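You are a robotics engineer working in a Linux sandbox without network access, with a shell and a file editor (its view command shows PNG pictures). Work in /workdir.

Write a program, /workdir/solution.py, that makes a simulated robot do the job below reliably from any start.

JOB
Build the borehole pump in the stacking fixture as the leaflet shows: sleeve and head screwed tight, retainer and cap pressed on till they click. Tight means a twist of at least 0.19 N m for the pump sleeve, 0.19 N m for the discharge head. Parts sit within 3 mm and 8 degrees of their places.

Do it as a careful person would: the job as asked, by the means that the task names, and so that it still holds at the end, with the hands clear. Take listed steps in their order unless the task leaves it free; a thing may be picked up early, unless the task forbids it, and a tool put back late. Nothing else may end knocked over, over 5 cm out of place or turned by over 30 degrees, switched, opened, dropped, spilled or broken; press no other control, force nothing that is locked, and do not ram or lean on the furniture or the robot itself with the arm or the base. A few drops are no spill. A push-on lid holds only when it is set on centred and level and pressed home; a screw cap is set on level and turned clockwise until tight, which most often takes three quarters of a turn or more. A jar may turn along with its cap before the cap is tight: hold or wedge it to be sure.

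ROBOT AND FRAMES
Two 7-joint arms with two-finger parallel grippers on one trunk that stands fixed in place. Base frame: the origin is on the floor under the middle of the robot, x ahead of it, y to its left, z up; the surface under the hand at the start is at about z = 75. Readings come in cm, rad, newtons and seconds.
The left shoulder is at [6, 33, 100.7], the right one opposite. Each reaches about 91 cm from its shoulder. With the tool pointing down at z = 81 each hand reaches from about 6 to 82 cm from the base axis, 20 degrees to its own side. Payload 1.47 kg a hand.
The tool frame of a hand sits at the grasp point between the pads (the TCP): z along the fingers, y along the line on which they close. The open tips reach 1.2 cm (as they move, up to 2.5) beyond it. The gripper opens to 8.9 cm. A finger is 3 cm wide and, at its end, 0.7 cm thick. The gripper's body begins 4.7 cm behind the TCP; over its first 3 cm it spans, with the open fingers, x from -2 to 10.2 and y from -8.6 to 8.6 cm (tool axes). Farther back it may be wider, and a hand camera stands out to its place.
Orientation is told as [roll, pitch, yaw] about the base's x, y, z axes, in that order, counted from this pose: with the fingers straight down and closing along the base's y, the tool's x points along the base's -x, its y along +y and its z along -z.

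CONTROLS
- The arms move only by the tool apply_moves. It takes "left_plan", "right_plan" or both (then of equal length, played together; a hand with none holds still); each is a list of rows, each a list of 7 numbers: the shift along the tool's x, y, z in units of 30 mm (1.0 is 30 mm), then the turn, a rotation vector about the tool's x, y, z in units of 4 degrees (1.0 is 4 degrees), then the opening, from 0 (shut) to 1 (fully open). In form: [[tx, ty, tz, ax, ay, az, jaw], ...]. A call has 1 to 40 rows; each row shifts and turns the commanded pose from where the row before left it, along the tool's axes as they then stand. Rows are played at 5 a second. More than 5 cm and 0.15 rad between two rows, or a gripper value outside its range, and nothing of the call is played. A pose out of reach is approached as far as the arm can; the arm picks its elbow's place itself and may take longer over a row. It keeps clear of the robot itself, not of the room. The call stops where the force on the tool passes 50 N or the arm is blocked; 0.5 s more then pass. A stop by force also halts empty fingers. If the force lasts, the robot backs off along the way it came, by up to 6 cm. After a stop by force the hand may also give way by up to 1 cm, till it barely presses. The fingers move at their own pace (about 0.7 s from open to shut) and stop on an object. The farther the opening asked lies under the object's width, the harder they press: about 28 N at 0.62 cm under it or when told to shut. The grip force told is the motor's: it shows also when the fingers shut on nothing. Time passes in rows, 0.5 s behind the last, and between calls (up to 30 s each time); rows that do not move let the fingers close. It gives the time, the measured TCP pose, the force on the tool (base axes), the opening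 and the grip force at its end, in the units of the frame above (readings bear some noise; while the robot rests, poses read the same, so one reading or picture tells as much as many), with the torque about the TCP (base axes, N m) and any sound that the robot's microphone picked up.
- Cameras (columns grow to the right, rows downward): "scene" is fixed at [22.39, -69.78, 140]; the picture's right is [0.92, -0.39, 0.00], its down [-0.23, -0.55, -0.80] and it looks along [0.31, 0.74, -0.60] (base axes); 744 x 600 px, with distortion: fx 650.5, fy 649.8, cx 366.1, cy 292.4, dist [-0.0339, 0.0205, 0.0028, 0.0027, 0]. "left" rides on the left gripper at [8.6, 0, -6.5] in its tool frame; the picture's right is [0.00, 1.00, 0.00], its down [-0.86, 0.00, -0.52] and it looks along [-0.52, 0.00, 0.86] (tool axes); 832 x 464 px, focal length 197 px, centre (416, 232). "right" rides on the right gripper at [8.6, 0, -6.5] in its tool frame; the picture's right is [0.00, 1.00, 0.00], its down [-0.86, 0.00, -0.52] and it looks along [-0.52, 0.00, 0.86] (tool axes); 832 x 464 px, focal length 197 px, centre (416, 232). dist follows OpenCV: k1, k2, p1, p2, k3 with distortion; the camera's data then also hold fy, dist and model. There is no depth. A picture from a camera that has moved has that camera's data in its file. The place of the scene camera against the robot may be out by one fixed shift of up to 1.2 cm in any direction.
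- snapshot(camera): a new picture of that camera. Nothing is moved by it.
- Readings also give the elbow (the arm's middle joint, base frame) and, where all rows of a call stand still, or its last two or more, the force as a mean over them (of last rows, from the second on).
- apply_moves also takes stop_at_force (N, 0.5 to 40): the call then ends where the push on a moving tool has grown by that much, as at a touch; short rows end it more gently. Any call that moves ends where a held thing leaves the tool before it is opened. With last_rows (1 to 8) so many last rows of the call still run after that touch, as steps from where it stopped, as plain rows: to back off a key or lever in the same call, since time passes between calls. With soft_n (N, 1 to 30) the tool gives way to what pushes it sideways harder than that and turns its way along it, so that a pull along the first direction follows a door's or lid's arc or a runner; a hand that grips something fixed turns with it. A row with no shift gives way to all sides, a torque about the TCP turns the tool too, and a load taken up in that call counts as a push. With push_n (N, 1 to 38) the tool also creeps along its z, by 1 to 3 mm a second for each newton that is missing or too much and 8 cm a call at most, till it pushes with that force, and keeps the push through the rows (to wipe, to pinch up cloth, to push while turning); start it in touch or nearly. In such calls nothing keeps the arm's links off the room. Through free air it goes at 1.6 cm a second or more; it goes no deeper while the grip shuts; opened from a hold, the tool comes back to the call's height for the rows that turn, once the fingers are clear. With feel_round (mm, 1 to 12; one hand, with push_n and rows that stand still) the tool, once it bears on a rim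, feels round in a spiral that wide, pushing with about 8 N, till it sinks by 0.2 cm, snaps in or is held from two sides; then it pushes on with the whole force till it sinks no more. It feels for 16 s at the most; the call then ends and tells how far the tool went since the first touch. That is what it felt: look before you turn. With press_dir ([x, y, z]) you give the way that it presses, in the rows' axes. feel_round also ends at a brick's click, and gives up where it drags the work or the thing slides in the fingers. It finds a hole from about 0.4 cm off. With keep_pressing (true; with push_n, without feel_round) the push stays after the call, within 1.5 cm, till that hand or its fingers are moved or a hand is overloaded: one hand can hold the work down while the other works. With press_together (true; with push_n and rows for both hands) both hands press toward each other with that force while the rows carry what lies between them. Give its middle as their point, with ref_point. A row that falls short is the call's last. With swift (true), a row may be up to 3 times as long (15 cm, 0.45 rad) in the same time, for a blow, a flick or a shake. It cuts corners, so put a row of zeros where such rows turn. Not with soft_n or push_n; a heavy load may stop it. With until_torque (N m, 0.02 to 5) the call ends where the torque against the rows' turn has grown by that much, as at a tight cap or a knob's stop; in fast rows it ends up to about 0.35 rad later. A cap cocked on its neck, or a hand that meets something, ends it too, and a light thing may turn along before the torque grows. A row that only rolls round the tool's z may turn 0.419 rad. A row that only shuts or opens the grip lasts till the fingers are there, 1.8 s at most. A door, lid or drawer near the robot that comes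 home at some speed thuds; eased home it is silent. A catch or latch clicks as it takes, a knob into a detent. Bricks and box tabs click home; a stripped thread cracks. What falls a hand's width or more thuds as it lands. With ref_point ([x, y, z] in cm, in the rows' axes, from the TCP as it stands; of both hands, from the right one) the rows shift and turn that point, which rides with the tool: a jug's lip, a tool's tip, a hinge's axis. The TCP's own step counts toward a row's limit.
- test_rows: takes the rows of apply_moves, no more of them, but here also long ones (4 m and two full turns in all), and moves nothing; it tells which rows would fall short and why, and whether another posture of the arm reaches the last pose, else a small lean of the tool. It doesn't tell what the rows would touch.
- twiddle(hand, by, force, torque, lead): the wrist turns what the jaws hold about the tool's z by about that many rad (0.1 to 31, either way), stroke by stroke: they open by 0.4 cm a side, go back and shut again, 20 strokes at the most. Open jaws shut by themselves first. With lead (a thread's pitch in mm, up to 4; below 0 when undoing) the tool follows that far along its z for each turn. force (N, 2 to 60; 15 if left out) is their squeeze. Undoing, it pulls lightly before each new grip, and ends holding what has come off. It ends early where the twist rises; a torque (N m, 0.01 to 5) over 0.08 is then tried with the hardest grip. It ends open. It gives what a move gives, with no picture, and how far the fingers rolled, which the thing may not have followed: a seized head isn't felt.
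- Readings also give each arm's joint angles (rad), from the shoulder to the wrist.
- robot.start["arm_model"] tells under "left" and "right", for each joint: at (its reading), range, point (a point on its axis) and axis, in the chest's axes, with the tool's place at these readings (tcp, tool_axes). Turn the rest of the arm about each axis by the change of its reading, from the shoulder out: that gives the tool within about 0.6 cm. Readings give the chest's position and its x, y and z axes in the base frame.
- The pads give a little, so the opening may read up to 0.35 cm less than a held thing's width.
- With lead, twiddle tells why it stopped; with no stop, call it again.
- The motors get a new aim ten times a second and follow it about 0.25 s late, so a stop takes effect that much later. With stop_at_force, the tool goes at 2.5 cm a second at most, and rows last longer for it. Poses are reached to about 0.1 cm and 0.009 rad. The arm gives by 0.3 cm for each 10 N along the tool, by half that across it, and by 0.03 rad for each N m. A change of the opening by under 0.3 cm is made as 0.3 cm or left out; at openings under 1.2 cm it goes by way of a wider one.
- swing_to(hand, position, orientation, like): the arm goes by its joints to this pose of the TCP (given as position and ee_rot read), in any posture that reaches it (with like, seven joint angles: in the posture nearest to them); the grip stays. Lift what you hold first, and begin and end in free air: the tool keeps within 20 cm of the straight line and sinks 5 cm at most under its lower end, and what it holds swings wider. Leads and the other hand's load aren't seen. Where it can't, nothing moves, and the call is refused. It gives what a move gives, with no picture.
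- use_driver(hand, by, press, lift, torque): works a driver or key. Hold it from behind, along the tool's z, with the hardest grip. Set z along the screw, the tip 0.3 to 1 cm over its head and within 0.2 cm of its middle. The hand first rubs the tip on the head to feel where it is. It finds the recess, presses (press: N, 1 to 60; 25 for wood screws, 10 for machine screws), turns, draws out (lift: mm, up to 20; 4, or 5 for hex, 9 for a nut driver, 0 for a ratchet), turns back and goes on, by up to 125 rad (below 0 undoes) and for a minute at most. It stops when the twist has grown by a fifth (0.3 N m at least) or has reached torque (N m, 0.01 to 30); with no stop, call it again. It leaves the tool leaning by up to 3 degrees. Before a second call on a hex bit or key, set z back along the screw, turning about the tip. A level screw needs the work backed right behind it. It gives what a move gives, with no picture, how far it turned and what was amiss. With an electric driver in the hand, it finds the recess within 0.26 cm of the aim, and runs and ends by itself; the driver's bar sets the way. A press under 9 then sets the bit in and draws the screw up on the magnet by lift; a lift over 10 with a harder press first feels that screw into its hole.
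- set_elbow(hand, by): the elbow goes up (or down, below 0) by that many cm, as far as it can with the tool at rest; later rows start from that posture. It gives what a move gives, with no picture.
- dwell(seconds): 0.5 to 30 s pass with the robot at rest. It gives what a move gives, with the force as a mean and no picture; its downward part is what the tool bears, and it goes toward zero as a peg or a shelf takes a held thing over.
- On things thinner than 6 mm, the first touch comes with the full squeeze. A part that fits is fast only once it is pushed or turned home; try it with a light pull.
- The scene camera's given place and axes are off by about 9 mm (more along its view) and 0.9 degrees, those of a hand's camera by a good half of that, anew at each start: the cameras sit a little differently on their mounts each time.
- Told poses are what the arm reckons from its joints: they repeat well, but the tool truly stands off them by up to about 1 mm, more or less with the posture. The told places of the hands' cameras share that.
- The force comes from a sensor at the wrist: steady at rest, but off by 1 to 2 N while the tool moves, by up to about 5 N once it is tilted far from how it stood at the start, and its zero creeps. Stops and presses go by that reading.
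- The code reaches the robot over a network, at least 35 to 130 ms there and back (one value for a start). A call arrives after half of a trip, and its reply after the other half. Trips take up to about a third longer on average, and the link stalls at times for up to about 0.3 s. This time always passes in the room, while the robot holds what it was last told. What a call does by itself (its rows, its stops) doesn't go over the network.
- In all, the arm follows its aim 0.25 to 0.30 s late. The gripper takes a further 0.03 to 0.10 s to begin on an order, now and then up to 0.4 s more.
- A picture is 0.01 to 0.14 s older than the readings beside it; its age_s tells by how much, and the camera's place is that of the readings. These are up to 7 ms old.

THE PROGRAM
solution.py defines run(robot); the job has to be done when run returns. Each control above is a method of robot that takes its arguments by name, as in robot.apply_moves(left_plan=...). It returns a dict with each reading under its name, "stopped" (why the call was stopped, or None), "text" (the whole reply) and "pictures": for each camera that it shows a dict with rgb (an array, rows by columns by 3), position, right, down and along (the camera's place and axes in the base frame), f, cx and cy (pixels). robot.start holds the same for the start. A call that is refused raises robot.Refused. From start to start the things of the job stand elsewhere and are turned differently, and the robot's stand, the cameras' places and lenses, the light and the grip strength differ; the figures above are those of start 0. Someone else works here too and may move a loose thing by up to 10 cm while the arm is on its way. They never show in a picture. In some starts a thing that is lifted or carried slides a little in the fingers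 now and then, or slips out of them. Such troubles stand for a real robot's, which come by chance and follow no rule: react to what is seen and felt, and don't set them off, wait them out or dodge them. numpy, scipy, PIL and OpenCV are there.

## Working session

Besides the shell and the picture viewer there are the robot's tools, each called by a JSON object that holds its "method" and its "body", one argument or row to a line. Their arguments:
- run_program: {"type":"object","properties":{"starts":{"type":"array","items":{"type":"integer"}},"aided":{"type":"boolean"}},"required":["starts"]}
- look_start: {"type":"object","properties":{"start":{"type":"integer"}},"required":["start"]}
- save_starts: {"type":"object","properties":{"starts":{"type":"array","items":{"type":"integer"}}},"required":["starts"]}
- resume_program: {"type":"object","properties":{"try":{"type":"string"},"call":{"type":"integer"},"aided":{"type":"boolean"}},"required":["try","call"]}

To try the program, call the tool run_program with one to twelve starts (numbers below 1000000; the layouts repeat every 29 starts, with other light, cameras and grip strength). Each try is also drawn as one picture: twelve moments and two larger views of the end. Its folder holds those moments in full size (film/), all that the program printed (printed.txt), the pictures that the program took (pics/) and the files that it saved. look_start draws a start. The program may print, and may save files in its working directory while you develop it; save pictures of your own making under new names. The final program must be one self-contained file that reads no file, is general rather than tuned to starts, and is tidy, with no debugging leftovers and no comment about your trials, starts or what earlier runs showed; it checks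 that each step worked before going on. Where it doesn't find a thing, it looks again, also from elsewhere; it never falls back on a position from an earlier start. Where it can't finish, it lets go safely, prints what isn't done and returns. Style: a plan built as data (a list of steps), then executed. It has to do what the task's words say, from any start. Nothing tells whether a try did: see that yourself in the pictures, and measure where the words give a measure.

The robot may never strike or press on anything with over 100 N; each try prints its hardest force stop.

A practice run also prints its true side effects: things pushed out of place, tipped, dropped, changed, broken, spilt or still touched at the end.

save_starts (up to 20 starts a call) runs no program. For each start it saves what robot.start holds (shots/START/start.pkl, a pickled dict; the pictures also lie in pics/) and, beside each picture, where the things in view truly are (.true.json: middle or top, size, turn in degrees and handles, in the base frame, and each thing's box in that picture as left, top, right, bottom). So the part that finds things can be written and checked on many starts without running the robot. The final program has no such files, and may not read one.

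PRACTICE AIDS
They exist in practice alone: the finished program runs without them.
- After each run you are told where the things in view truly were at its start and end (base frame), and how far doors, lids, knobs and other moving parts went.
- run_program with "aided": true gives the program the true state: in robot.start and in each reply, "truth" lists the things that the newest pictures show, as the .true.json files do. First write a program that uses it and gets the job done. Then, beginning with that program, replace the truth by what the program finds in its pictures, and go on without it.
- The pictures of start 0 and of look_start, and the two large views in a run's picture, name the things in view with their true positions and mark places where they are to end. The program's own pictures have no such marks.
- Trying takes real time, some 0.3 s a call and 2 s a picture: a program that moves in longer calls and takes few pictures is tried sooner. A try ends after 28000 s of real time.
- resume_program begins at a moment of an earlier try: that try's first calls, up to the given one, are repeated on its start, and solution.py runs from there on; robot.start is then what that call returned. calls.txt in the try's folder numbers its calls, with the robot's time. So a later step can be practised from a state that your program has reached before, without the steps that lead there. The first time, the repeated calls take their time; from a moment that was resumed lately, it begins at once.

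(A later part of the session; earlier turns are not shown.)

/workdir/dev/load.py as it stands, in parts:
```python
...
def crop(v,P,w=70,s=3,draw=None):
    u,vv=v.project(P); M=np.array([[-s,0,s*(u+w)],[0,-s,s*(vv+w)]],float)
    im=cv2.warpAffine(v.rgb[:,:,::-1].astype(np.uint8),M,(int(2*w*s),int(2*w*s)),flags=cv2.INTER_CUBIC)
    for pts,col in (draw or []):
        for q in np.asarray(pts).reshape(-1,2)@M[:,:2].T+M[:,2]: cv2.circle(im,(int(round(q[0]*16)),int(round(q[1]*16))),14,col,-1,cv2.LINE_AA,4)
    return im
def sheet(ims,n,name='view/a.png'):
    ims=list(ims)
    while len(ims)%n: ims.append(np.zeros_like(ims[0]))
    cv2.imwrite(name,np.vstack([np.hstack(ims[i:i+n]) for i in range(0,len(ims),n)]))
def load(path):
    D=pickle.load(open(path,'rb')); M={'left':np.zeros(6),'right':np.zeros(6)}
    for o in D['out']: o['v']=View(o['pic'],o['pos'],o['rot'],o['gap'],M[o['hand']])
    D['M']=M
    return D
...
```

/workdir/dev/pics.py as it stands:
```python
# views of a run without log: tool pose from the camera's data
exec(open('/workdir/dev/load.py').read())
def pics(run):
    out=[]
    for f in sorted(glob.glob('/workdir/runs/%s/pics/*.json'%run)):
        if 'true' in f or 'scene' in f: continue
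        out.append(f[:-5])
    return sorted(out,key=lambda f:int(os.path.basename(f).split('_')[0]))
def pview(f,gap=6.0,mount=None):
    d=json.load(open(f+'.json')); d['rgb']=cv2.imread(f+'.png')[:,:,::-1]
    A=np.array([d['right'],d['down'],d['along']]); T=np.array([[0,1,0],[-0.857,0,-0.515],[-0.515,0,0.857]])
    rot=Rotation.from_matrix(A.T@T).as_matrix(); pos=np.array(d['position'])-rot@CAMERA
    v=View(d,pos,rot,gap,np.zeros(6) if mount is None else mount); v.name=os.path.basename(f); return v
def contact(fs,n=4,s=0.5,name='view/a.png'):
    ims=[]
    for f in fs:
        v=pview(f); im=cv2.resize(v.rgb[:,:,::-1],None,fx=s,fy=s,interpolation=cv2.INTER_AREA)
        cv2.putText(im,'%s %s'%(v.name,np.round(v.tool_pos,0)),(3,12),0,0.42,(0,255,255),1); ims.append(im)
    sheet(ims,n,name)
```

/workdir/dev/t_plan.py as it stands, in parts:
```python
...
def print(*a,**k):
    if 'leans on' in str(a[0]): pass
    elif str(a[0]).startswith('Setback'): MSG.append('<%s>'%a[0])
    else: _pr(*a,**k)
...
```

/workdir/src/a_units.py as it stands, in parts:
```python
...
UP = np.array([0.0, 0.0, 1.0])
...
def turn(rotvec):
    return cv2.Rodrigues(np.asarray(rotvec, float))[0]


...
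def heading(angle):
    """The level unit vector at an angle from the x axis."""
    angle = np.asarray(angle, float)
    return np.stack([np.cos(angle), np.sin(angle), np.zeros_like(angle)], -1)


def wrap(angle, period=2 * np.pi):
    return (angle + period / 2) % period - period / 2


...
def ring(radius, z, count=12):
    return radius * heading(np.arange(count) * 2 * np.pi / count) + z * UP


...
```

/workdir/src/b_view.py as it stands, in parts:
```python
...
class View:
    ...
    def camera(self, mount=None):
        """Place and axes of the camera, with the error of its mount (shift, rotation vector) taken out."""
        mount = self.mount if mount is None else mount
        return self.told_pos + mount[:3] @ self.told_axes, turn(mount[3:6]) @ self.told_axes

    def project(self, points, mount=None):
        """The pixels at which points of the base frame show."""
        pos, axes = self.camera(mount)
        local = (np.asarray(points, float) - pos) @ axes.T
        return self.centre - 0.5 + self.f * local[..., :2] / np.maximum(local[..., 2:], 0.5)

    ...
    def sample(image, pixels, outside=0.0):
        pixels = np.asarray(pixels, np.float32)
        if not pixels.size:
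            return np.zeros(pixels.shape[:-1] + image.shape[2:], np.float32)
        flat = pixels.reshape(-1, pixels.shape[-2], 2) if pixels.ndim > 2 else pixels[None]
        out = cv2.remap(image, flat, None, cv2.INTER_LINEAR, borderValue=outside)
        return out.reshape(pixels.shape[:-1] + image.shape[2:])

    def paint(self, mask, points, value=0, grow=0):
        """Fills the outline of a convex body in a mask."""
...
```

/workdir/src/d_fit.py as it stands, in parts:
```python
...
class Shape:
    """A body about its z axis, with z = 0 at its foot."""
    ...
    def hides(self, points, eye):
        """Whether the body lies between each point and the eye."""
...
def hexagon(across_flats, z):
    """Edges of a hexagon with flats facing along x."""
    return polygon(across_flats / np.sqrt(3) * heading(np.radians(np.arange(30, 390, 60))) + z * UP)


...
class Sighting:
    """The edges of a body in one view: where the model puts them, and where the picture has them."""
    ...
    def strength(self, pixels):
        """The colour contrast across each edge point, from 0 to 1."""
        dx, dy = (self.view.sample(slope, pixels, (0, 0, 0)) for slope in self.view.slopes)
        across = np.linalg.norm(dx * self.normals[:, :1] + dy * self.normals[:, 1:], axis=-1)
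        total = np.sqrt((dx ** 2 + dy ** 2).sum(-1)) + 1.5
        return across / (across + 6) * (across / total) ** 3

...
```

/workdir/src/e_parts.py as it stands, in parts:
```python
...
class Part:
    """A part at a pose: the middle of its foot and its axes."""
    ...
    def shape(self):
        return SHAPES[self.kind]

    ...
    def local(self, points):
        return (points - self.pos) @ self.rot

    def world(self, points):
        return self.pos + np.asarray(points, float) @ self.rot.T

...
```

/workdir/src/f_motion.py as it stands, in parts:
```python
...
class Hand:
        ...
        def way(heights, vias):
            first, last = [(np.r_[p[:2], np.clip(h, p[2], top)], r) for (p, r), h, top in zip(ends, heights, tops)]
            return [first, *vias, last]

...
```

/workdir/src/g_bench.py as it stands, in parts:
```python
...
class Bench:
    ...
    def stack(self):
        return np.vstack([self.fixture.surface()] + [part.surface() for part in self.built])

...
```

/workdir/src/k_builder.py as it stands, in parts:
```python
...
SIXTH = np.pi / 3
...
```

View /workdir/view/a.png

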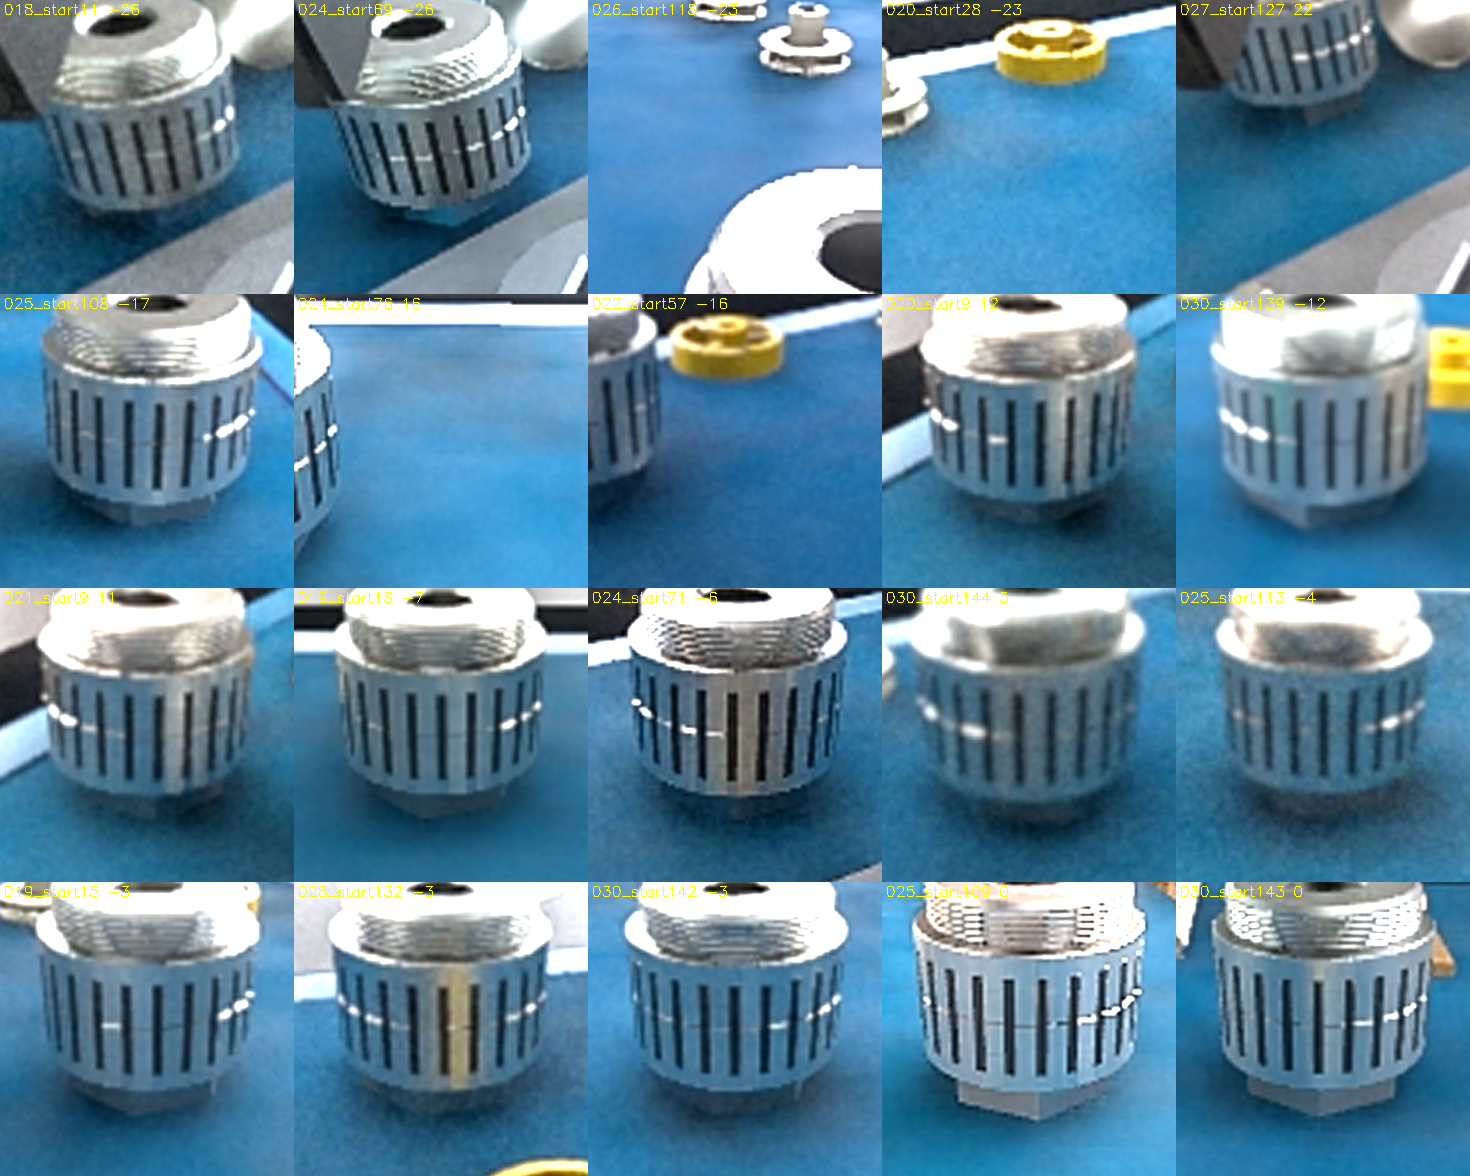

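```bash
cd /workdir && cat > dev/t_foot2.py <<'E'
exec(open('/workdir/dev/pics.py').read())
D=pickle.load(open('/tmp/foot0.pkl','rb'))+pickle.load(open('/tmp/foot1.pkl','rb'))
bad=('018_start11','024_start69','026_start118','020_start28','027_start127','024_start76','022_start57')
D=[d for d in D if d['run'] not in bad]
amp=np.zeros((len(D),40),complex)
for k,d in enumerate(D):
    v=pview(d['f'],8.9,d['mount']); eye=v.camera()[0]-d['pos']; a0=np.arctan2(eye[1],eye[0])
    ang=a0+np.linspace(-0.9,0.9,181)
    pts=d['pos']+2.8*heading(ang)+np.linspace(2.0,3.6,6)[:,None,None]*UP
    b=v.sample(v.rgb.astype(np.float32),v.project(pts)).sum((0,2)); b=(b-b.mean())*np.hanning(181)
    for n in range(40): amp[k,n]=(b*np.exp(1j*n*(ang-d['yaw']))).sum()/np.abs(b).sum()
print(np.abs(amp).mean(0)[14:30]); print(np.abs(amp.mean(0))[14:30])
n=np.abs(amp.mean(0)).argmax(); ph=np.angle(amp[:,n]/amp[:,n].mean()); print(n,np.degrees(np.angle(amp[:,n].mean())),np.round(np.degrees(ph)/n,1))
E
python3 dev/t_foot2.py
```

```text
[0.049 0.051 0.051 0.045 0.07  0.165 0.301 0.455 0.595 0.692 0.722 0.68  0.576 0.433 0.283 0.154]
[0.008 0.005 0.003 0.003 0.009 0.04  0.053 0.026 0.169 0.084 0.71  0.096 0.136 0.026 0.053 0.048]
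24 -176.76885845422842 [ 0.6 -0.2 -0.1  0.2  0.1 -0.   0.4 -0.6  0.2 -0.3  0.7  0.3  0.5  0.5  0.8  0.1 -0.8 -0.6  0.4  0.3  0.1 -0.5  0.1  0.6 -0.5 -0.5 -0.1 -0.  -0.6 -0.1  0.6
  0.2  0.1  0.8 -0.1 -0.2 -0.  -0.7  0.5  0.2  0.4 -0.2 -0.2  0.7  0.2  0.1 -0.7  0.  -0.2  0.3 -0.2 -0.4 -1.  -0.  -0.3  0.4  0.  -0.7  0.6  0.2 -0.1  0.1
 -0.6 -0.3 -0.2  0.5 -0.8 -0.5  0.3  0.2 -0.1 -0.8 -0.2 -0.6  0.8  0.2 -0.6  0.2 -0.3 -0.7  0.  -0.3 -0.2 -0.6  0.7 -0.3  1.  -0.5 -0.9  0.2  0.3  0.3  0.4
  0.5  0.4  0.8  0.   0.2  0.2]
```

```bash
cd /workdir && sed -n 1,130p src/d_fit.py | grep -n "def support" -B12 -A16; cat > dev/t_foot3.py <<'E'
exec(open('/workdir/dev/pics.py').read())
D=pickle.load(open('/tmp/foot0.pkl','rb'))+pickle.load(open('/tmp/foot1.pkl','rb'))
bad=('018_start11','024_start69','026_start118','020_start28','027_start127','024_start76','022_start57')
D=[d for d in D if d['run'] not in bad]
def slots(body,v):
    eye=body.local(v.camera()[0]); ang=np.arctan2(eye[1],eye[0])+np.linspace(-0.9,0.9,181)
    pts=body.world(2.8*heading(ang)+np.linspace(2.0,3.6,6)[:,None,None]*UP)
    b=v.sample(v.rgb.astype(np.float32),v.project(pts)).sum((0,2))
    return np.angle(((b.mean()-b)*np.hanning(181)*np.exp(24j*ang)).sum())/24
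def old(body,v,angle):
    g=Part('housing foot',body.pos,body.rot@turn(angle*UP)); s=Sighting(v,g)
    return s.strength(v.project(g.pos+s.local@g.rot.T)).sum()
def faces(body,v,angle,zs=(0.1,),r=0):
    # region model: bench + each face has its own plane of colour; score = explained variance
    pass
def signed(body,v,angle,cap=3.0,reach=1.0,pw=0.5):
    g=Part('housing foot',body.pos,body.rot@turn(angle*UP)); eye=g.local(v.camera()[0])
    hider=Shape([(0,1.95,0,1.2),(0,2.92,1.08,4.5)])
    steps=np.arange(-reach,reach+.01,0.5); shifts=np.stack([0*steps,steps],-1)
    tot=np.zeros(len(shifts))
    for a,b in g.shape.lines:
        L=np.linalg.norm(b-a); pts=a+np.linspace(0.08,0.92,int(L/0.08))[:,None]*(b-a); pts=pts[~hider.hides(pts,eye)]
        if len(pts)<3: continue
        px=v.project(g.world(pts)); way=px[-1]-px[0]; n=np.linalg.norm(way); nor=np.array([-way[1],way[0]])/n
        dx,dy=(v.sample(s,px+shifts[:,None],(0,0,0)) for s in v.slopes)
        c=np.linalg.norm((dx*nor[0]+dy*nor[1]).mean(1),axis=-1)
        tot+=n*c**pw
    return tot.max()
def ridge(body,v,angle,reach=1.0,pw=0.5,off=2.0):
    g=Part('housing foot',body.pos,body.rot@turn(angle*UP)); eye=g.local(v.camera()[0])
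    hider=Shape([(0,1.95,0,1.2),(0,2.92,1.08,4.5)])
    steps=np.arange(-reach,reach+.01,0.5); shifts=np.stack([0*steps,steps],-1)
    tot=np.zeros(len(shifts))
    for a,b in g.shape.lines:
        L=np.linalg.norm(b-a); pts=a+np.linspace(0.08,0.92,int(L/0.08))[:,None]*(b-a); pts=pts[~hider.hides(pts,eye)]
        if len(pts)<3: continue
        px=v.project(g.world(pts)); way=px[-1]-px[0]; n=np.linalg.norm(way); nor=np.array([-way[1],way[0]])/n
        dx,dy=(v.sample(s,px+shifts[:,None],(0,0,0)) for s in v.slopes)
        across=(dx*nor[0]+dy*nor[1]).mean(1); along=(dx*nor[1]-dy*nor[0]).mean(1)
        c=np.linalg.norm(across,axis=-1); t=np.linalg.norm(along,axis=-1)
        tot+=n*c**pw*(c/np.hypot(c,t))**off
    return tot.max()
M={'old':old,'s.5':signed,'s1':lambda *a:signed(*a,pw=1),'r.5/4':lambda *a:ridge(*a,off=4),'r.5/12':lambda *a:ridge(*a,off=12),'r1/12':lambda *a:ridge(*a,off=12,pw=1),'r1/12/1.5':lambda *a:ridge(*a,off=12,pw=1,reach=1.5)}
R={k:[] for k in M}; rng=np.random.default_rng(0)
for d in D:
    v=pview(d['f'],8.9,d['mount'])
    for rep in range(2):
        body=Part('housing',d['pos']*[1,1,0]+[0,0,75]+rep*rng.normal(0,0.05,3))
        a=slots(body,v); cands=a+np.arange(4)*SIXTH/4; true=np.abs(wrap(cands-d['yaw']-np.pi/6,SIXTH)).argmin()
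        for k,f in M.items():
            s=np.array([f(body,v,c) for c in cands]); R[k].append((s[true]/np.delete(s,true).max(),d['run']))
for k,r in R.items():
    r.sort(); x=np.array([q[0] for q in r]); print(k,'wrong',(x<1).sum(),'of',len(x),'median %.2f'%np.median(x),[(round(a,2),b[4:]) for a,b in r[:5]])
E
python3 dev/t_foot3.py
```

```text
107-        best = (is_peak * contrast[1:-1] * np.exp(-offsets[1:-1, None] ** 2 / 4)).argmax(0)
108-        index = np.arange(len(pixels))
109-        before, peak, after = contrast[best, index], contrast[best + 1, index], contrast[best + 2, index]
110-        fine = np.clip((after - before) / np.maximum(4 * peak - 2 * before - 2 * after, 1e-6), -0.5, 0.5)
111-        self.found = pixels + (offsets[best + 1] + 0.25 * fine)[:, None] * self.normals
112-        self.weights = is_peak[best, index] * ramp(peak, 1.5, 9)
113-
114-    def misses(self, body, mount=None):
115-        """How many pixels the edges of this body lie off those of the picture."""
116-        pixels = self.view.project(body.pos + self.local @ body.rot.T, mount)
117-        return ((pixels - self.found) * self.normals).sum(1)
118-
119:    def support(self, body):
120-        """The share of the visible edges that the picture bears out."""
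121-        if len(self.local) <= 5:
122-            return 0.0
123-        return float(np.mean((np.abs(self.misses(body)) < 1.0) * ramp(self.weights, 0, 0.4)))
124-
125-
126-def robust(misses, weights):
127-    return np.sign(misses) * np.sqrt(weights * np.log1p((misses / 0.5) ** 2)) * 0.5
128-
129-
130-def fit(body, views, spreads, reach=6, blockers=(), axes=np.eye(3), pivot=None):
old wrong 25 of 198 median 1.31 [(np.float64(0.51), 'start145'), (np.float64(0.54), 'start48'), (np.float64(0.58), 'start48'), (np.float64(0.69), 'start145'), (np.float64(0.71), 'start9')]
s.5 wrong 8 of 198 median 1.15 [(np.float64(0.88), 'start113'), (np.float64(0.89), 'start54'), (np.float64(0.92), 'start113'), (np.float64(0.97), 'start132'), (np.float64(0.98), 'start145')]
s1 wrong 9 of 198 median 1.34 [(np.float64(0.82), 'start113'), (np.float64(0.89), 'start54'), (np.float64(0.91), 'start113'), (np.float64(0.93), 'start132'), (np.float64(0.94), 'start25')]
r.5/4 wrong 15 of 198 median 1.24 [(np.float64(0.8), 'start54'), (np.float64(0.86), 'start145'), (np.float64(0.93), 'start33'), (np.float64(0.94), 'start33'), (np.float64(0.95), 'start33')]
r.5/12 wrong 22 of 198 median 1.28 [(np.float64(0.72), 'start145'), (np.float64(0.74), 'start33'), (np.float64(0.79), 'start33'), (np.float64(0.79), 'start57'), (np.float64(0.82), 'start33')]
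r1/12 wrong 15 of 198 median 1.44 [(np.float64(0.75), 'start145'), (np.float64(0.76), 'start33'), (np.float64(0.77), 'start33'), (np.float64(0.83), 'start33'), (np.float64(0.9), 'start48')]
r1/12/1.5 wrong 16 of 198 median 1.41 [(np.float64(0.71), 'start33'), (np.float64(0.77), 'start33'), (np.float64(0.8), 'start1'), (np.float64(0.83), 'start33'), (np.float64(0.88), 'start71')]
```

```bash
cd /workdir && cat > dev/t_foot4.py <<'E'
src=open('/workdir/dev/t_foot3.py').read(); exec(src[:src.index("M={'old'")])
def region(body,v,angle,order=3,blur=1.0,R=3.0,grow=2,lin=0):
    patch=np.zeros(v.rgb.shape[:2],np.uint8)
    v.paint(patch,body.world(ring(R,0,24)),1); v.paint(patch,body.world(np.vstack([ring(2.8,1.2,48),ring(2.8,4.5,48)])),0,grow)
    px=np.argwhere(patch)[:,::-1].astype(float); x,y=((px-px.mean(0))/px.std(0)).T
    cols=[x**i*y**j for i in range(order+1) for j in range(order+1-i)]
    g=Part('housing foot',body.pos,body.rot@turn(angle*UP)); eye=g.local(v.camera()[0])
    for a,b in hexagon(4.0,0.0):
        if (eye-a)@(a+b)>0:
            quad=v.project(g.world([a,b,b+2*UP,a+2*UP])); way=np.roll(quad,-1,0)-quad; nor=way[:,::-1]*[1,-1]/np.linalg.norm(way,axis=1)[:,None]
            dist=((px[:,None]-quad)*nor).sum(-1); dist*=np.sign(((quad.mean(0)-quad)*nor).sum(-1))
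            m=np.prod(0.5+0.5*np.tanh(dist/blur),1); cols.append(m)
            if lin: cols.append(m*y)
    A=np.array(cols).T; Y=v.rgb[patch>0].astype(float)
    return 1/((A@np.linalg.lstsq(A,Y,rcond=None)[0]-Y)**2).sum()
from functools import partial as P
def shifted(f,ds=(-0.08,0,0.08)): return lambda b,v,a:max(f(Part(b.kind,b.pos+d*UP,b.rot),v,a) for d in ds)
M={'o3':region,'o2':P(region,order=2),'o4':P(region,order=4),'o3b1.5':P(region,blur=1.5),'o3R2.7':P(region,R=2.7),'o3g1':P(region,grow=1),'o3g3':P(region,grow=3),'lin':P(region,lin=1),'sh':shifted(region),'sh4':shifted(P(region,order=4,blur=1.3))}
exec(src[src.index("R={k:"):].replace("round(a,2)","round(float(a),2)"))
E
python3 dev/t_foot4.py
```

```text
o3 wrong 65 of 198 median 1.07 [(0.83, 'start115'), (0.83, 'start131'), (0.85, 'start134'), (0.86, 'start36'), (0.86, 'start4')]
o2 wrong 59 of 198 median 1.10 [(0.81, 'start48'), (0.84, 'start123'), (0.84, 'start4'), (0.85, 'start4'), (0.86, 'start134')]
o4 wrong 80 of 198 median 1.03 [(0.79, 'start140'), (0.8, 'start131'), (0.8, 'start106'), (0.82, 'start134'), (0.82, 'start36')]
o3b1.5 wrong 71 of 198 median 1.04 [(0.81, 'start134'), (0.82, 'start131'), (0.84, 'start123'), (0.84, 'start54'), (0.84, 'start115')]
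o3R2.7 wrong 70 of 198 median 1.08 [(0.81, 'start131'), (0.81, 'start106'), (0.82, 'start113'), (0.83, 'start134'), (0.83, 'start36')]
o3g1 wrong 78 of 198 median 1.04 [(0.77, 'start106'), (0.79, 'start131'), (0.8, 'start106'), (0.82, 'start123'), (0.82, 'start24')]
o3g3 wrong 71 of 198 median 1.06 [(0.73, 'start54'), (0.77, 'start115'), (0.82, 'start54'), (0.83, 'start56'), (0.83, 'start131')]
lin wrong 80 of 198 median 1.03 [(0.75, 'start134'), (0.76, 'start134'), (0.77, 'start38'), (0.77, 'start135'), (0.78, 'start56')]
sh wrong 89 of 198 median 1.02 [(0.83, 'start131'), (0.84, 'start122'), (0.85, 'start48'), (0.86, 'start4'), (0.86, 'start134')]
sh4 wrong 94 of 198 median 1.01 [(0.71, 'start106'), (0.74, 'start140'), (0.8, 'start9'), (0.8, 'start54'), (0.8, 'start48')]
```

```bash
cd /workdir && cat > dev/t_foot5.py <<'E'
src=open('/workdir/dev/t_foot3.py').read(); exec(src[:src.index("M={'old'")])
ims=[]
for name in ('025_start109','030_start143','026_start122','030_start142','025_start113','022_start54','028_start132','030_start145'):
    d=[x for x in D if x['run']==name][0]
    v=pview(d['f'],8.9,d['mount']); body=Part('housing',d['pos']*[1,1,0]+[0,0,75]); g=Part('housing foot',body.pos,turn((d['yaw']+np.pi/6)*UP))
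    s=Sighting(v,g); s2=Sighting(v,body)
    for dr in ([],[(v.project(g.world(s.local)),(0,0,255)),(v.project(body.world(s2.local)),(0,255,0))]):
        im=crop(v,d['pos']+0.2*UP,30,6,dr); ims.append(np.clip(im.astype(float)*1.8,0,255).astype(np.uint8))
sheet(ims,4)
E
python3 dev/t_foot5.py
```

```text
(no output)
```

View /workdir/view/a.png

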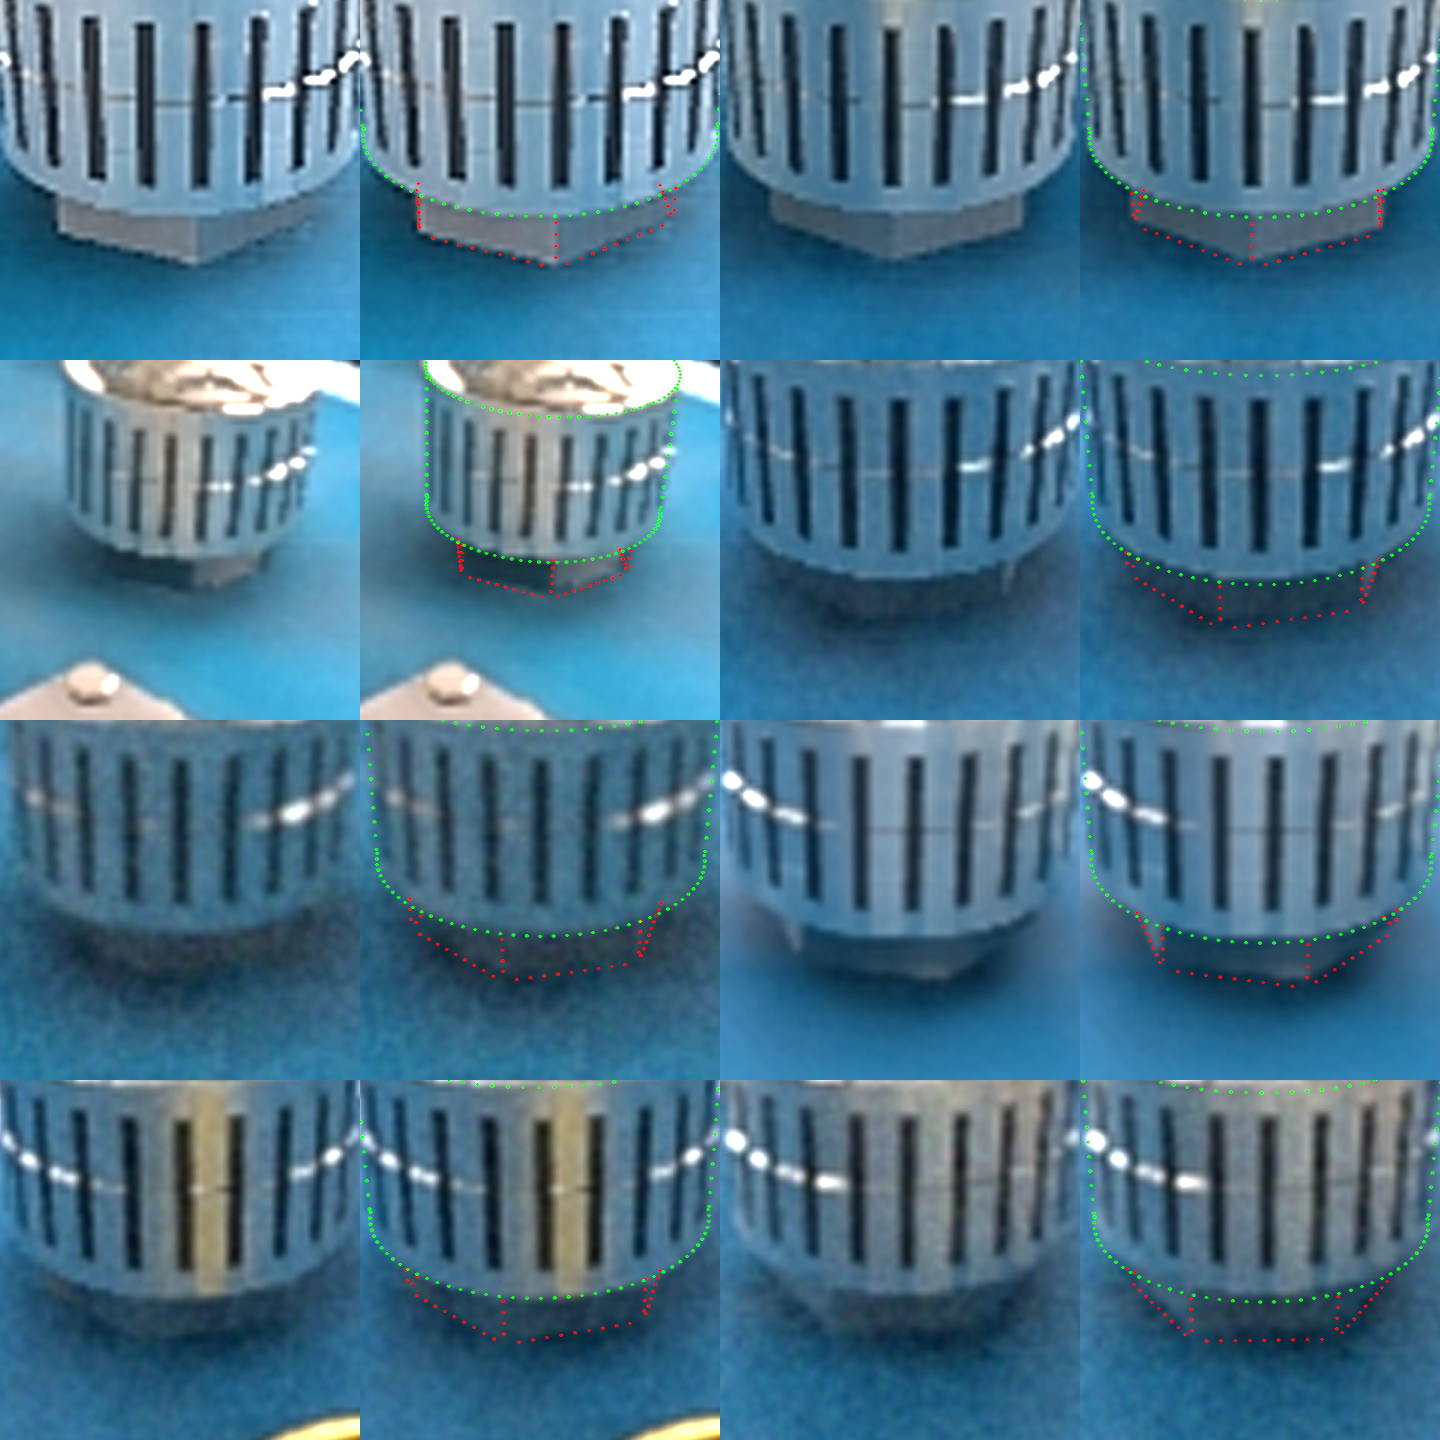

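```bash
cd /workdir && cat > dev/t_foot6.py <<'E'
src=open('/workdir/dev/t_foot3.py').read(); exec(src[:src.index("M={'old'")])
hider=Shape([(0,1.95,0,1.2),(0,2.9,1.1,4.5)])
def prof(body,v,angle,d=1.0,cw=3.0,reach=1.0,pw=1.0,second=0.0,vert=1.0):
    g=Part('housing foot',body.pos,body.rot@turn(angle*UP)); eye=g.local(v.camera()[0])
    if not hasattr(v,'L'): v.L=np.log(v.rgb.astype(np.float32)+10)
    steps=np.arange(-reach,reach+.01,0.5); shifts=np.stack([0*steps,steps],-1)
    tot=np.zeros(len(shifts))
    for a,b in g.shape.lines:
        L=np.linalg.norm(b-a); pts=a+np.linspace(0.05,0.95,int(L/0.06))[:,None]*(b-a); pts=pts[~hider.hides(pts,eye)]
        if len(pts)<4: continue
        px=v.project(g.world(pts)); way=px[-1]-px[0]; n=np.linalg.norm(way); nor=np.array([-way[1],way[0]])/n
        f=lambda o: v.sample(v.L,px+shifts[:,None]+o*nor,(0,0,0)).mean(1)
        c=f(d)-f(-d)-second*(f(3*d)-f(-3*d))/3
        m=c.mean(1,keepdims=True); c=np.linalg.norm(m+cw*(c-m),axis=1)
        tot+=n*c**pw*(vert if abs(a[2]-b[2])>.5 else 1)
    return tot.max()
from functools import partial as P
M={'sg':P(signed,pw=1),'cw1':P(prof,cw=1),'cw2':P(prof,cw=2),'cw3':prof,'cw6':P(prof,cw=6),'cw2s':P(prof,cw=2,second=1),'cw1s':P(prof,cw=1,second=1),'cw2s.5':P(prof,cw=2,second=.5),'cw2p2':P(prof,cw=2,pw=2),'cw2r.5':P(prof,cw=2,reach=.5),'cw2r0':P(prof,cw=2,reach=0),'cw2v2':P(prof,cw=2,vert=2),'cw3d1.5':P(prof,d=1.5),'cw2p.5':P(prof,cw=2,pw=.5)}
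exec(src[src.index("R={k:"):].replace("round(a,2)","round(float(a),2)").replace("d['pos']*[1,1,0]+[0,0,75]","d['pos']"))
E
python3 dev/t_foot6.py
```

```text
sg wrong 13 of 198 median 1.33 [(0.8, 'start113'), (0.87, 'start113'), (0.89, 'start54'), (0.91, 'start112'), (0.94, 'start25')]
cw1 wrong 5 of 198 median 1.39 [(0.95, 'start113'), (0.95, 'start113'), (0.98, 'start33'), (0.99, 'start33'), (0.99, 'start65')]
cw2 wrong 3 of 198 median 1.36 [(0.97, 'start65'), (0.98, 'start33'), (0.99, 'start33'), (1.0, 'start65'), (1.03, 'start123')]
cw3 wrong 5 of 198 median 1.34 [(0.97, 'start65'), (0.98, 'start33'), (0.98, 'start123'), (0.99, 'start33'), (0.99, 'start65')]
cw6 wrong 8 of 198 median 1.32 [(0.89, 'start36'), (0.92, 'start36'), (0.95, 'start123'), (0.96, 'start65'), (0.97, 'start33')]
cw2s wrong 5 of 198 median 1.61 [(0.87, 'start65'), (0.94, 'start65'), (0.94, 'start33'), (0.97, 'start33'), (0.99, 'start1')]
cw1s wrong 4 of 198 median 1.65 [(0.85, 'start65'), (0.92, 'start65'), (0.92, 'start33'), (0.94, 'start33'), (1.04, 'start54')]
cw2s.5 wrong 4 of 198 median 1.47 [(0.93, 'start65'), (0.96, 'start65'), (0.96, 'start33'), (0.98, 'start33'), (1.04, 'start33')]
cw2p2 wrong 3 of 198 median 1.76 [(0.83, 'start123'), (0.95, 'start33'), (0.96, 'start33'), (1.04, 'start123'), (1.09, 'start113')]
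cw2r.5 wrong 4 of 198 median 1.39 [(0.94, 'start39'), (0.97, 'start65'), (0.98, 'start33'), (0.99, 'start33'), (1.02, 'start65')]
cw2r0 wrong 4 of 198 median 1.37 [(0.89, 'start68'), (0.98, 'start33'), (1.0, 'start33'), (1.0, 'start65'), (1.01, 'start65')]
cw2v2 wrong 2 of 198 median 1.44 [(0.97, 'start33'), (0.97, 'start33'), (1.01, 'start113'), (1.01, 'start113'), (1.02, 'start65')]
cw3d1.5 wrong 9 of 198 median 1.23 [(0.84, 'start123'), (0.9, 'start65'), (0.91, 'start123'), (0.93, 'start65'), (0.93, 'start141')]
cw2p.5 wrong 2 of 198 median 1.19 [(0.97, 'start65'), (0.97, 'start65'), (1.0, 'start33'), (1.01, 'start33'), (1.02, 'start54')]
```

```bash
cd /workdir && cat dev/z_debug.py | head -120; grep -m6 -i "load" runs/024_start58/log.txt | cut -c1-260; cat dev/sub.py
```

```text
# ================================================================ development only
import pickle as _pickle, time as _time, traceback as _traceback
_LOG = []
_REPLIES = []
_NOW = [0, 0.0]


def _r(v, n=2):
    return np.round(np.asarray(v, float), n).tolist()


def _log(*a):
    _LOG.append("[%d %.0fs] " % tuple(_NOW) + " ".join(str(x) for x in a))


class _Robot:
    def __init__(self, robot):
        self._robot, self.start, self.Refused = robot, robot.start, robot.Refused
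        self._keep("start", {}, robot.start)

    def _keep(self, name, kw, reply):
        r = dict(reply)
        r["pictures"] = {c: {k: v for k, v in p.items() if k != "rgb"} for c, p in (reply.get("pictures") or {}).items()}
        _REPLIES.append((name, kw, r))

    def __getattr__(self, name):
        def call(**kw):
            _NOW[0] += 1
            try:
                reply = getattr(self._robot, name)(**kw)
            except self.Refused as e:
                _log("REFUSED", name, e)
                _REPLIES.append((name, kw, str(e)))
                raise
            _NOW[1] = reply.get("time_s", _NOW[1])
            self._keep(name, kw, reply)
            extra = [l for l in reply["text"].split("\n") if l and not l.startswith(("left_", "right_", "chest", "time_s", "truth")) and "joints allow" not in l and "stops so far" not in l]
            extra = [l.split("; the commanded")[0].replace("the force on the tool changed by as much as was asked", "touch") for l in extra]
            if name != "snapshot" and (reply.get("stopped") or extra):
                h = kw.get("hand") or ("left" if "left_plan" in kw else "right")
                _log("  <%s>" % name, " | ".join(extra)[:330], "F", reply.get(h + "_force"), "T", reply.get(h + "_torque"))
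            return reply
        return call


def _trace(owner, name, show):
    inner = getattr(owner, name) if not isinstance(owner, dict) else owner[name]

    def wrapped(*a, **k):
        out = inner(*a, **k)
        try:
            text = show(out, *a, **k)
            if text:
                _log(text)
        except Exception as e:
            _log("trace error", name, repr(e))
        return out
    if isinstance(owner, dict):
        owner[name] = wrapped
    else:
        setattr(owner, name, wrapped)


def _tilt(rot):
    return _r(np.degrees(rot[:2, 2]), 1)


_note = Hand.note


def _noted(self, reply):
    self.force = np.array(reply.get(self.name + "_mean force") or reply[self.name + "_force"], float)
    return _note(self, reply)


Hand.note = _noted
_trace(globals(), "fit", lambda o, b, v, s, reach=6, *a, **k: not _QUIET and "    fit %s r%s sup %.2f at %s d %s tilt %s" % (
    b.kind, reach, o[1], _r(o[0].pos), _r(o[0].pos - b.pos), _tilt(o[0].rot)))
_trace(globals(), "calibrate", lambda o, m, f, v: "calib n%d %s fixture %s yaw %.3f sup %.2f" % (
    len(v), _r(m, 3), _r(o[0].pos), rotvec_of(o[0].rot)[2], o[1]))
_trace(globals(), "foot_angle", lambda o, b, v: "    foot_angle %.1f n%d" % (np.degrees(o), len(v)))
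_trace(globals(), "bore_angle", lambda o, *a: "    bore_angle %.1f" % np.degrees(o))
_show = lambda p: "%s %s tilt %.0f yaw %.0f" % (p.kind, _r(p.spot, 1), np.degrees(p.tilt), np.degrees(p.yaw))
_trace(Bench, "search", lambda o, s, v, kinds, *a, **k: kinds and "search %s -> %s" % (
    kinds if len(kinds) < 5 else len(kinds), [(p.kind, _r(p.middle[:2], 1)) for p in s.loose if p.kind in kinds]))
_trace(Bench, "suspects", lambda o, *a: "suspects %s" % [_show(p) for p in o[:4]])
_trace(Bench, "examine", lambda o, s, p, v: "examine n%d %s sup %.2f" % (len(v), _show(o[0]), o[1]))
_trace(Bench, "forget", lambda o, s, p, dropped=False: "forget %s dropped %s" % (_show(p), dropped))
_trace(Handler, "choose", lambda o, s, ps, *a: ps and not _QUIET and "choose " + ("None" if o is None else "%s %s spin %.0f lean %.2f lower %.1f" % (
    o[0].name, _show(o[1]), np.degrees(o[2][0]), *o[2][1:])))
_trace(Handler, "close", lambda o, s, h, p: "  closed gap %.2f joints %s" % (h.gap, _r(h.joints, 1)))
_trace(Handler, "set_down", lambda o, s, h, *a: "SET DOWN %s" % _show(s.bench.loose[-1]))
_trace(Hand, "move", lambda o, h, *a, **k: k.get("stop_at_force") == 5 and h.load and "  bench touch at %.2f %s" % (h.held().spot[2] - 75, bool(o)))
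_trace(Builder, "sight_mouth", lambda o, s, h, st, *a: "  mouth-axis %s joints %s" % (_r(o - s.base(h, st)), _r(h.joints, 1)))
_trace(Builder, "lower", lambda o, s, h, *a: "  lowered to %.2f off axis %s F %s gap %.2f" % (
    o, _r((h.held().pos - s.base(h, h.errand))[:2]), _r(h.force, 1), h.gap))
_trace(Builder, "height_of_load", lambda o, *a: "  height %.2f" % o)
_trace(Builder, "prove_sleeve", lambda o, s, *a: "TRIAL proved %s tilt %s" % (s.bench.sleeve_proved, [round(p.tilt, 1) for p in s.bench.parts("sleeve")]))
_trace(Builder, "find_on_seat", lambda o, *a: "on seat: %s" % (o and _show(o)))
_trace(Builder, "sight_stem", lambda o, s, h, st: "  stem middle-axis %s off %s" % (_r(o[0] - s.axis[h]), _r(o[1])))
_trace(Builder, "recover", lambda o, *a: "recover -> %s" % o)
_trace(Hand, "press", lambda o, h, f: "  pressed %d at %s F %s" % (f, _r(h.at), _r(h.force, 1)))
_trace(Builder, "carry_out", lambda o, s, step: "BUILT %s" % step.kind)
_QUIET = []


def _hush(owner, name):
    inner = getattr(owner, name)

    def wrapped(*a, **k):
        _QUIET.append(1)
        try:
            return inner(*a, **k)
        finally:
            _QUIET.pop()
    setattr(owner, name, wrapped)


def sub(f,a,b,n=1):
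    f='/workdir/'+f; s=open(f).read(); assert s.count(a)>=1,(f,a); open(f,'w').write(s.replace(a,b) if n==0 else s.replace(a,b,n))
def between(f,a,b,new):
    f='/workdir/'+f; s=open(f).read(); i=s.index(a); j=s.index(b,i+1) if b else len(s); open(f,'w').write(s[:i]+new+s[j:])
```

```bash
cd /workdir && grep -n "class Hand" -A175 src/f_motion.py | cut -d- -f2- | sed -n 1,150p
```

```text
119:class Hand:
    """One arm with its gripper and camera. pos and rot are the commanded pose, at and at_rot the measured one."""

    def __init__(self, robot, name):
        self.robot, self.name, self.chain = robot, name, Chain(robot.start, name)
        self.mount = np.zeros(6)
        self.load = None      # the part in the fingers, with its pose in the tool's frame
        self.load_gap = 0     # the fingers' gap on that part
        self.origin = None    # that part where it was picked up
        self.errand = None    # the step that it was picked up for
        self.lost = None      # a part that has left the fingers, where it was last
        self.heard = ""
        self.note(robot.start)
        self.pos, self.rot, self.opening = self.at, self.at_rot, FULL_GAP

    def note(self, reply):
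        """Takes this hand's readings from a reply of the robot."""
        self.heard += str(reply.get("heard") or "")
        self.at = np.array(reply[self.name + "_position"], float)
        self.at_rot = Rotation.from_euler("xyz", reply[self.name + "_ee_rot"]).as_matrix() @ TOOL_DOWN
        self.gap, self.joints = reply[self.name + "_finger_gap"], np.array(reply[self.name + "_joint angles"])
        return reply

    def rest_here(self):
        self.pos, self.rot = self.at, self.at_rot

    def view_of(self, reply):
        return View(reply["pictures"][self.name], self.at, self.at_rot, self.gap, self.mount)

    def held(self):
        """The part in the fingers, where it now is."""
        return Part(self.load.kind, self.at + self.at_rot @ self.load.pos, self.at_rot @ self.load.rot)

    def hold(self, part):
        self.load = Part(part.kind, (part.pos - self.at) @ self.at_rot, self.at_rot.T @ part.rot)

    def hulls(self):
        return [self.at + box_corners(*box.T) @ self.at_rot.T for box in hand_boxes(self.gap)]

    def boxes(self):
        """The room that the hand takes up with its load, or while its fingers go to the opening asked."""
        if self.load is not None:
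            return np.vstack([hand_boxes(self.gap), self.load.boxes()])
        gaps = np.linspace(self.gap, self.opening, int(abs(self.gap - self.opening) / 2 + 1.8))
        return np.vstack([HAND_BODY] + [hand_boxes(gap)[len(HAND_BODY):] for gap in gaps])

    def play(self, poses, **options):
        """Plays one row for each pose. Returns why the robot stopped, or None."""
        for first in range(0, len(poses), 40):
            stations = [(self.pos, self.rot)] + poses[first:first + 40]
            rows = [[*((p1 - p0) @ r0 / 3.0), *(np.degrees(rotvec_of(r0.T @ r1)) / 4), self.opening / FULL_GAP]
                    for (p0, r0), (p1, r1) in zip(stations, stations[1:])]
            reply = self.note(self.robot.apply_moves(**{self.name + "_plan": np.array(rows).tolist()}, **options))
            self.pos, self.rot = stations[-1]
            stopped = reply["stopped"] or ("it fell short" if np.linalg.norm(self.at - self.pos) > 1.0 else None)
            if stopped and "on the row's line" in reply["text"]:
                self.pos, self.rot = self.nearest(stations)
            elif stopped:
                self.rest_here()
            if np.linalg.norm(self.at - self.pos) > 0.4 or np.linalg.norm(rotvec_of(self.at_rot.T @ self.rot)) > 0.025:
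                self.rest_here()
            if self.load is not None:
                self.feel_load(stopped or "")
            if stopped:
                return stopped
        return None

    def feel_load(self, stopped):
        """Notes from the fingers whether the load has slipped out, or down to its narrower end."""
        if "left the tool" in stopped or self.gap < 0.7 * self.load_gap:
            self.lost, self.load = self.held(), None
            raise Setback("the %s slipped out of the fingers" % self.lost.kind)
        if self.gap < 0.9 * self.load_gap:
            self.load.pos = self.load.world(-self.load.size.play * UP)
            self.load_gap = self.gap

    def nearest(self, stations):
        """The pose on a way that is nearest to where the tool stands."""
        poses = []
        for (p0, _), (p1, r1) in zip(stations, stations[1:]):
            share = np.clip((self.at - p0) @ (p1 - p0) / max((p1 - p0) @ (p1 - p0), 1e-9), 0, 1)
            poses.append((p0 + share * (p1 - p0), r1))
        return min(poses, key=lambda pose: np.linalg.norm(pose[0] - self.at))

    def line(self, start, end, step=4.0):
        """Poses along a straight way, turning the way round that the wrist allows."""
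        (p0, r0), (p1, r1) = start, end
        yaw0, yaw1 = yaw_of(r0), yaw_of(r1)
        swing = self.chain.twist(p1, r1) - self.chain.twist(p0, r0) + self.chain.bearing(p1) - self.chain.bearing(p0)
        if abs(swing) > 6.0 and np.linalg.norm(p1 - p0) < 6:
            swing = wrap(swing)
        rest = turn(-yaw0 * UP) @ r0
        tilt = rotvec_of(turn(-yaw1 * UP) @ r1 @ rest.T)
        count = int(max(np.linalg.norm(p1 - p0) / step, np.hypot(swing, np.linalg.norm(tilt)) / 0.14)) + 1
        return [(p0 + s * (p1 - p0), turn((yaw0 + s * swing) * UP) @ turn(s * tilt) @ rest)
                for s in np.linspace(0, 1, count + 1)[1:]]

    def path(self, goals, step=4.0):
        stations = [(self.pos, self.rot)] + list(goals)
        return [pose for a, b in zip(stations, stations[1:]) for pose in self.line(a, b, step)]

    def move(self, pos, rot=None, step=4.0, rest=0, **options):
        goal = (np.asarray(pos, float), self.rot if rot is None else rot)
        return self.play(self.path([goal], step) + [goal] * rest, **options)

    def grip(self, opening):
        self.opening = float(np.clip(opening, 0, FULL_GAP))
        return self.play([(self.pos, self.rot)] * 2)

    def press(self, force):
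        self.play([(self.pos, self.rot)] * 10, push_n=force)
        self.rest_here()

    def twiddle(self, angle, **options):
        """Turns what the fingers hold along a thread. Returns how far they rolled and why they stopped."""
        reply = self.note(self.robot.twiddle(hand=self.name, by=angle, force=20, lead=2.0 * np.sign(angle), **options))
        self.rest_here()
        return abs(reply.get("fingers rolled", 0)), reply["stopped"] or ""

    def unwind(self):
        """Rolls the wrist away from the end of its range."""
        way = self.chain.side * np.sign(self.joints[6])
        self.play([(self.pos, self.rot @ turn([0, 0, way * angle])) for angle in (0.3, 0.6, 0.9)])

    def raise_elbow(self):
        """Brings the arm back to its plain posture, if it has strayed from it."""
        joints = self.chain.solve(self.pos, self.rot)
        if joints is None or abs(self.joints[2] - joints[2]) < 0.5:
            return
        angles = Rotation.from_matrix(self.rot @ TOOL_DOWN).as_euler("xyz")
        try:
            self.note(self.robot.swing_to(hand=self.name, position=self.pos.tolist(), orientation=angles.tolist(),
                                          like=joints.tolist()))
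        except self.robot.Refused:
            return
        self.rest_here()

    def reaches(self, pos, rot, obstacles, ease=0.2):
        """Whether the arm reaches a pose with its joints at ease and its forearm clear."""
        joints = self.chain.solve(pos, rot, ease) if abs(self.chain.twist(pos, rot) - np.pi) < 3.1 - 3 * ease else None
        if joints is None or joints[5] < 1.5 * ease or joints[3] > 3.15 - 1.5 * ease:
            return False
        shoulder, elbow, wrist = self.chain.forward(joints)[2][[1, 3, 5]]
        shares = np.clip((obstacles - elbow) @ (wrist - elbow) / np.sum((wrist - elbow) ** 2), 0, 1)
        return np.linalg.norm(obstacles - elbow - np.outer(shares, wrist - elbow), axis=1).min() > 6 + 10 * ease \
            and np.linalg.norm(wrist - shoulder * [1, -1, 1]) > 22 + 10 * ease

    def ceiling(self, pos, rot):
        """How high the tool can rise straight up from a pose."""
        height = pos[2]
```

```bash
cd /workdir && for f in runs/0{17,18,19,20,21,22,23,24}*/log.txt; do grep -H -B0 "on seat:" $f | cut -c1-120; done | head -40; sed -n 120,200p dev/z_debug.py; grep -h "lowered to" -c runs/024_start58/log.txt
```

```text
runs/017_start1/log.txt:[145 236s] on seat: shaft [53.1, 15.3, 79.0] tilt 1 yaw -141
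--
runs/017_start1/log.txt:[330 549s] on seat: diffuser [53.0, 15.0, 86.3] tilt 2 yaw -175
--
runs/017_start1/log.txt:[389 651s] on seat: bearing [53.0, 15.2, 90.9] tilt 4 yaw -132
runs/017_start10/log.txt:[250 473s] on seat: diffuser [43.0, 15.2, 88.4] tilt 5 yaw -142
--
runs/017_start10/log.txt:[392 897s] on seat: poppet [42.9, 15.2, 94.8] tilt 3 yaw -115
runs/017_start11/log.txt:[184 362s] on seat: diffuser [47.9, 0.1, 86.2] tilt 3 yaw -169
runs/017_start6/log.txt:[270 470s] on seat: diffuser [53.1, 0.1, 86.1] tilt 4 yaw -170
runs/017_start7/log.txt:[224 429s] on seat: diffuser [43.0, 0.1, 88.3] tilt 4 yaw 112
runs/018_start1/log.txt:[216 405s] on seat: diffuser [53.0, 15.0, 86.3] tilt 2 yaw -157
runs/018_start11/log.txt:[238 469s] on seat: diffuser [48.0, 0.0, 88.5] tilt 3 yaw -121
runs/018_start2/log.txt:[221 435s] on seat: diffuser [43.0, 5.2, 88.9] tilt 2 yaw -137
runs/018_start3/log.txt:[191 373s] on seat: diffuser [43.2, -0.1, 86.3] tilt 2 yaw -164
--
runs/018_start3/log.txt:[227 438s] on seat: diffuser [43.2, -0.0, 88.5] tilt 4 yaw -133
runs/018_start5/log.txt:[262 493s] on seat: diffuser [63.0, 5.1, 88.6] tilt 5 yaw -128
runs/018_start8/log.txt:[140 276s] on seat: diffuser [53.0, 9.9, 84.0] tilt 2 yaw 136
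--
runs/018_start8/log.txt:[182 365s] on seat: diffuser [53.0, 10.1, 86.2] tilt 3 yaw -173
--
runs/018_start8/log.txt:[218 430s] on seat: diffuser [53.0, 10.0, 88.4] tilt 3 yaw -139
runs/019_start13/log.txt:[76 298s] on seat: shaft [58.0, 5.1, 79.0] tilt 1 yaw -88
runs/019_start15/log.txt:[274 854s] on seat: bearing [43.2, 0.0, 91.0] tilt 1 yaw 178
runs/019_start22/log.txt:[328 1158s] on seat: poppet [48.0, -0.0, 94.7] tilt 2 yaw -64
runs/020_start0/log.txt:[43 108s] on seat: None
runs/020_start19/log.txt:[43 102s] on seat: None
runs/020_start23/log.txt:[61 147s] on seat: None
runs/020_start28/log.txt:[410 845s] on seat: None
runs/022_start57/log.txt:[243 501s] on seat: None

for _n in ("search", "suspects", "examine"):
    _hush(Bench, _n)
_hush(Builder, "find_on_seat")
_hush(Handler, "handy")
_run, _print = run, print


def print(*a):
    _log("PRINT", *a)
    if a[0].startswith("Stopped"):
        _log(_traceback.format_exc())
    _print(*a)


def run(robot):
    t0 = _time.process_time()
    try:
        _run(_Robot(robot))
    except Exception:
        _log(_traceback.format_exc())
        _print(_traceback.format_exc()[-600:])
    _log("cpu %.0f s, peak %.0f MB" % (_time.process_time() - t0, __import__("resource").getrusage(0).ru_maxrss / 1024))
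    open("log.txt", "w").write("\n".join(_LOG) + "\n")
    _pickle.dump(_REPLIES, open("replies.pkl", "wb"))
20
```

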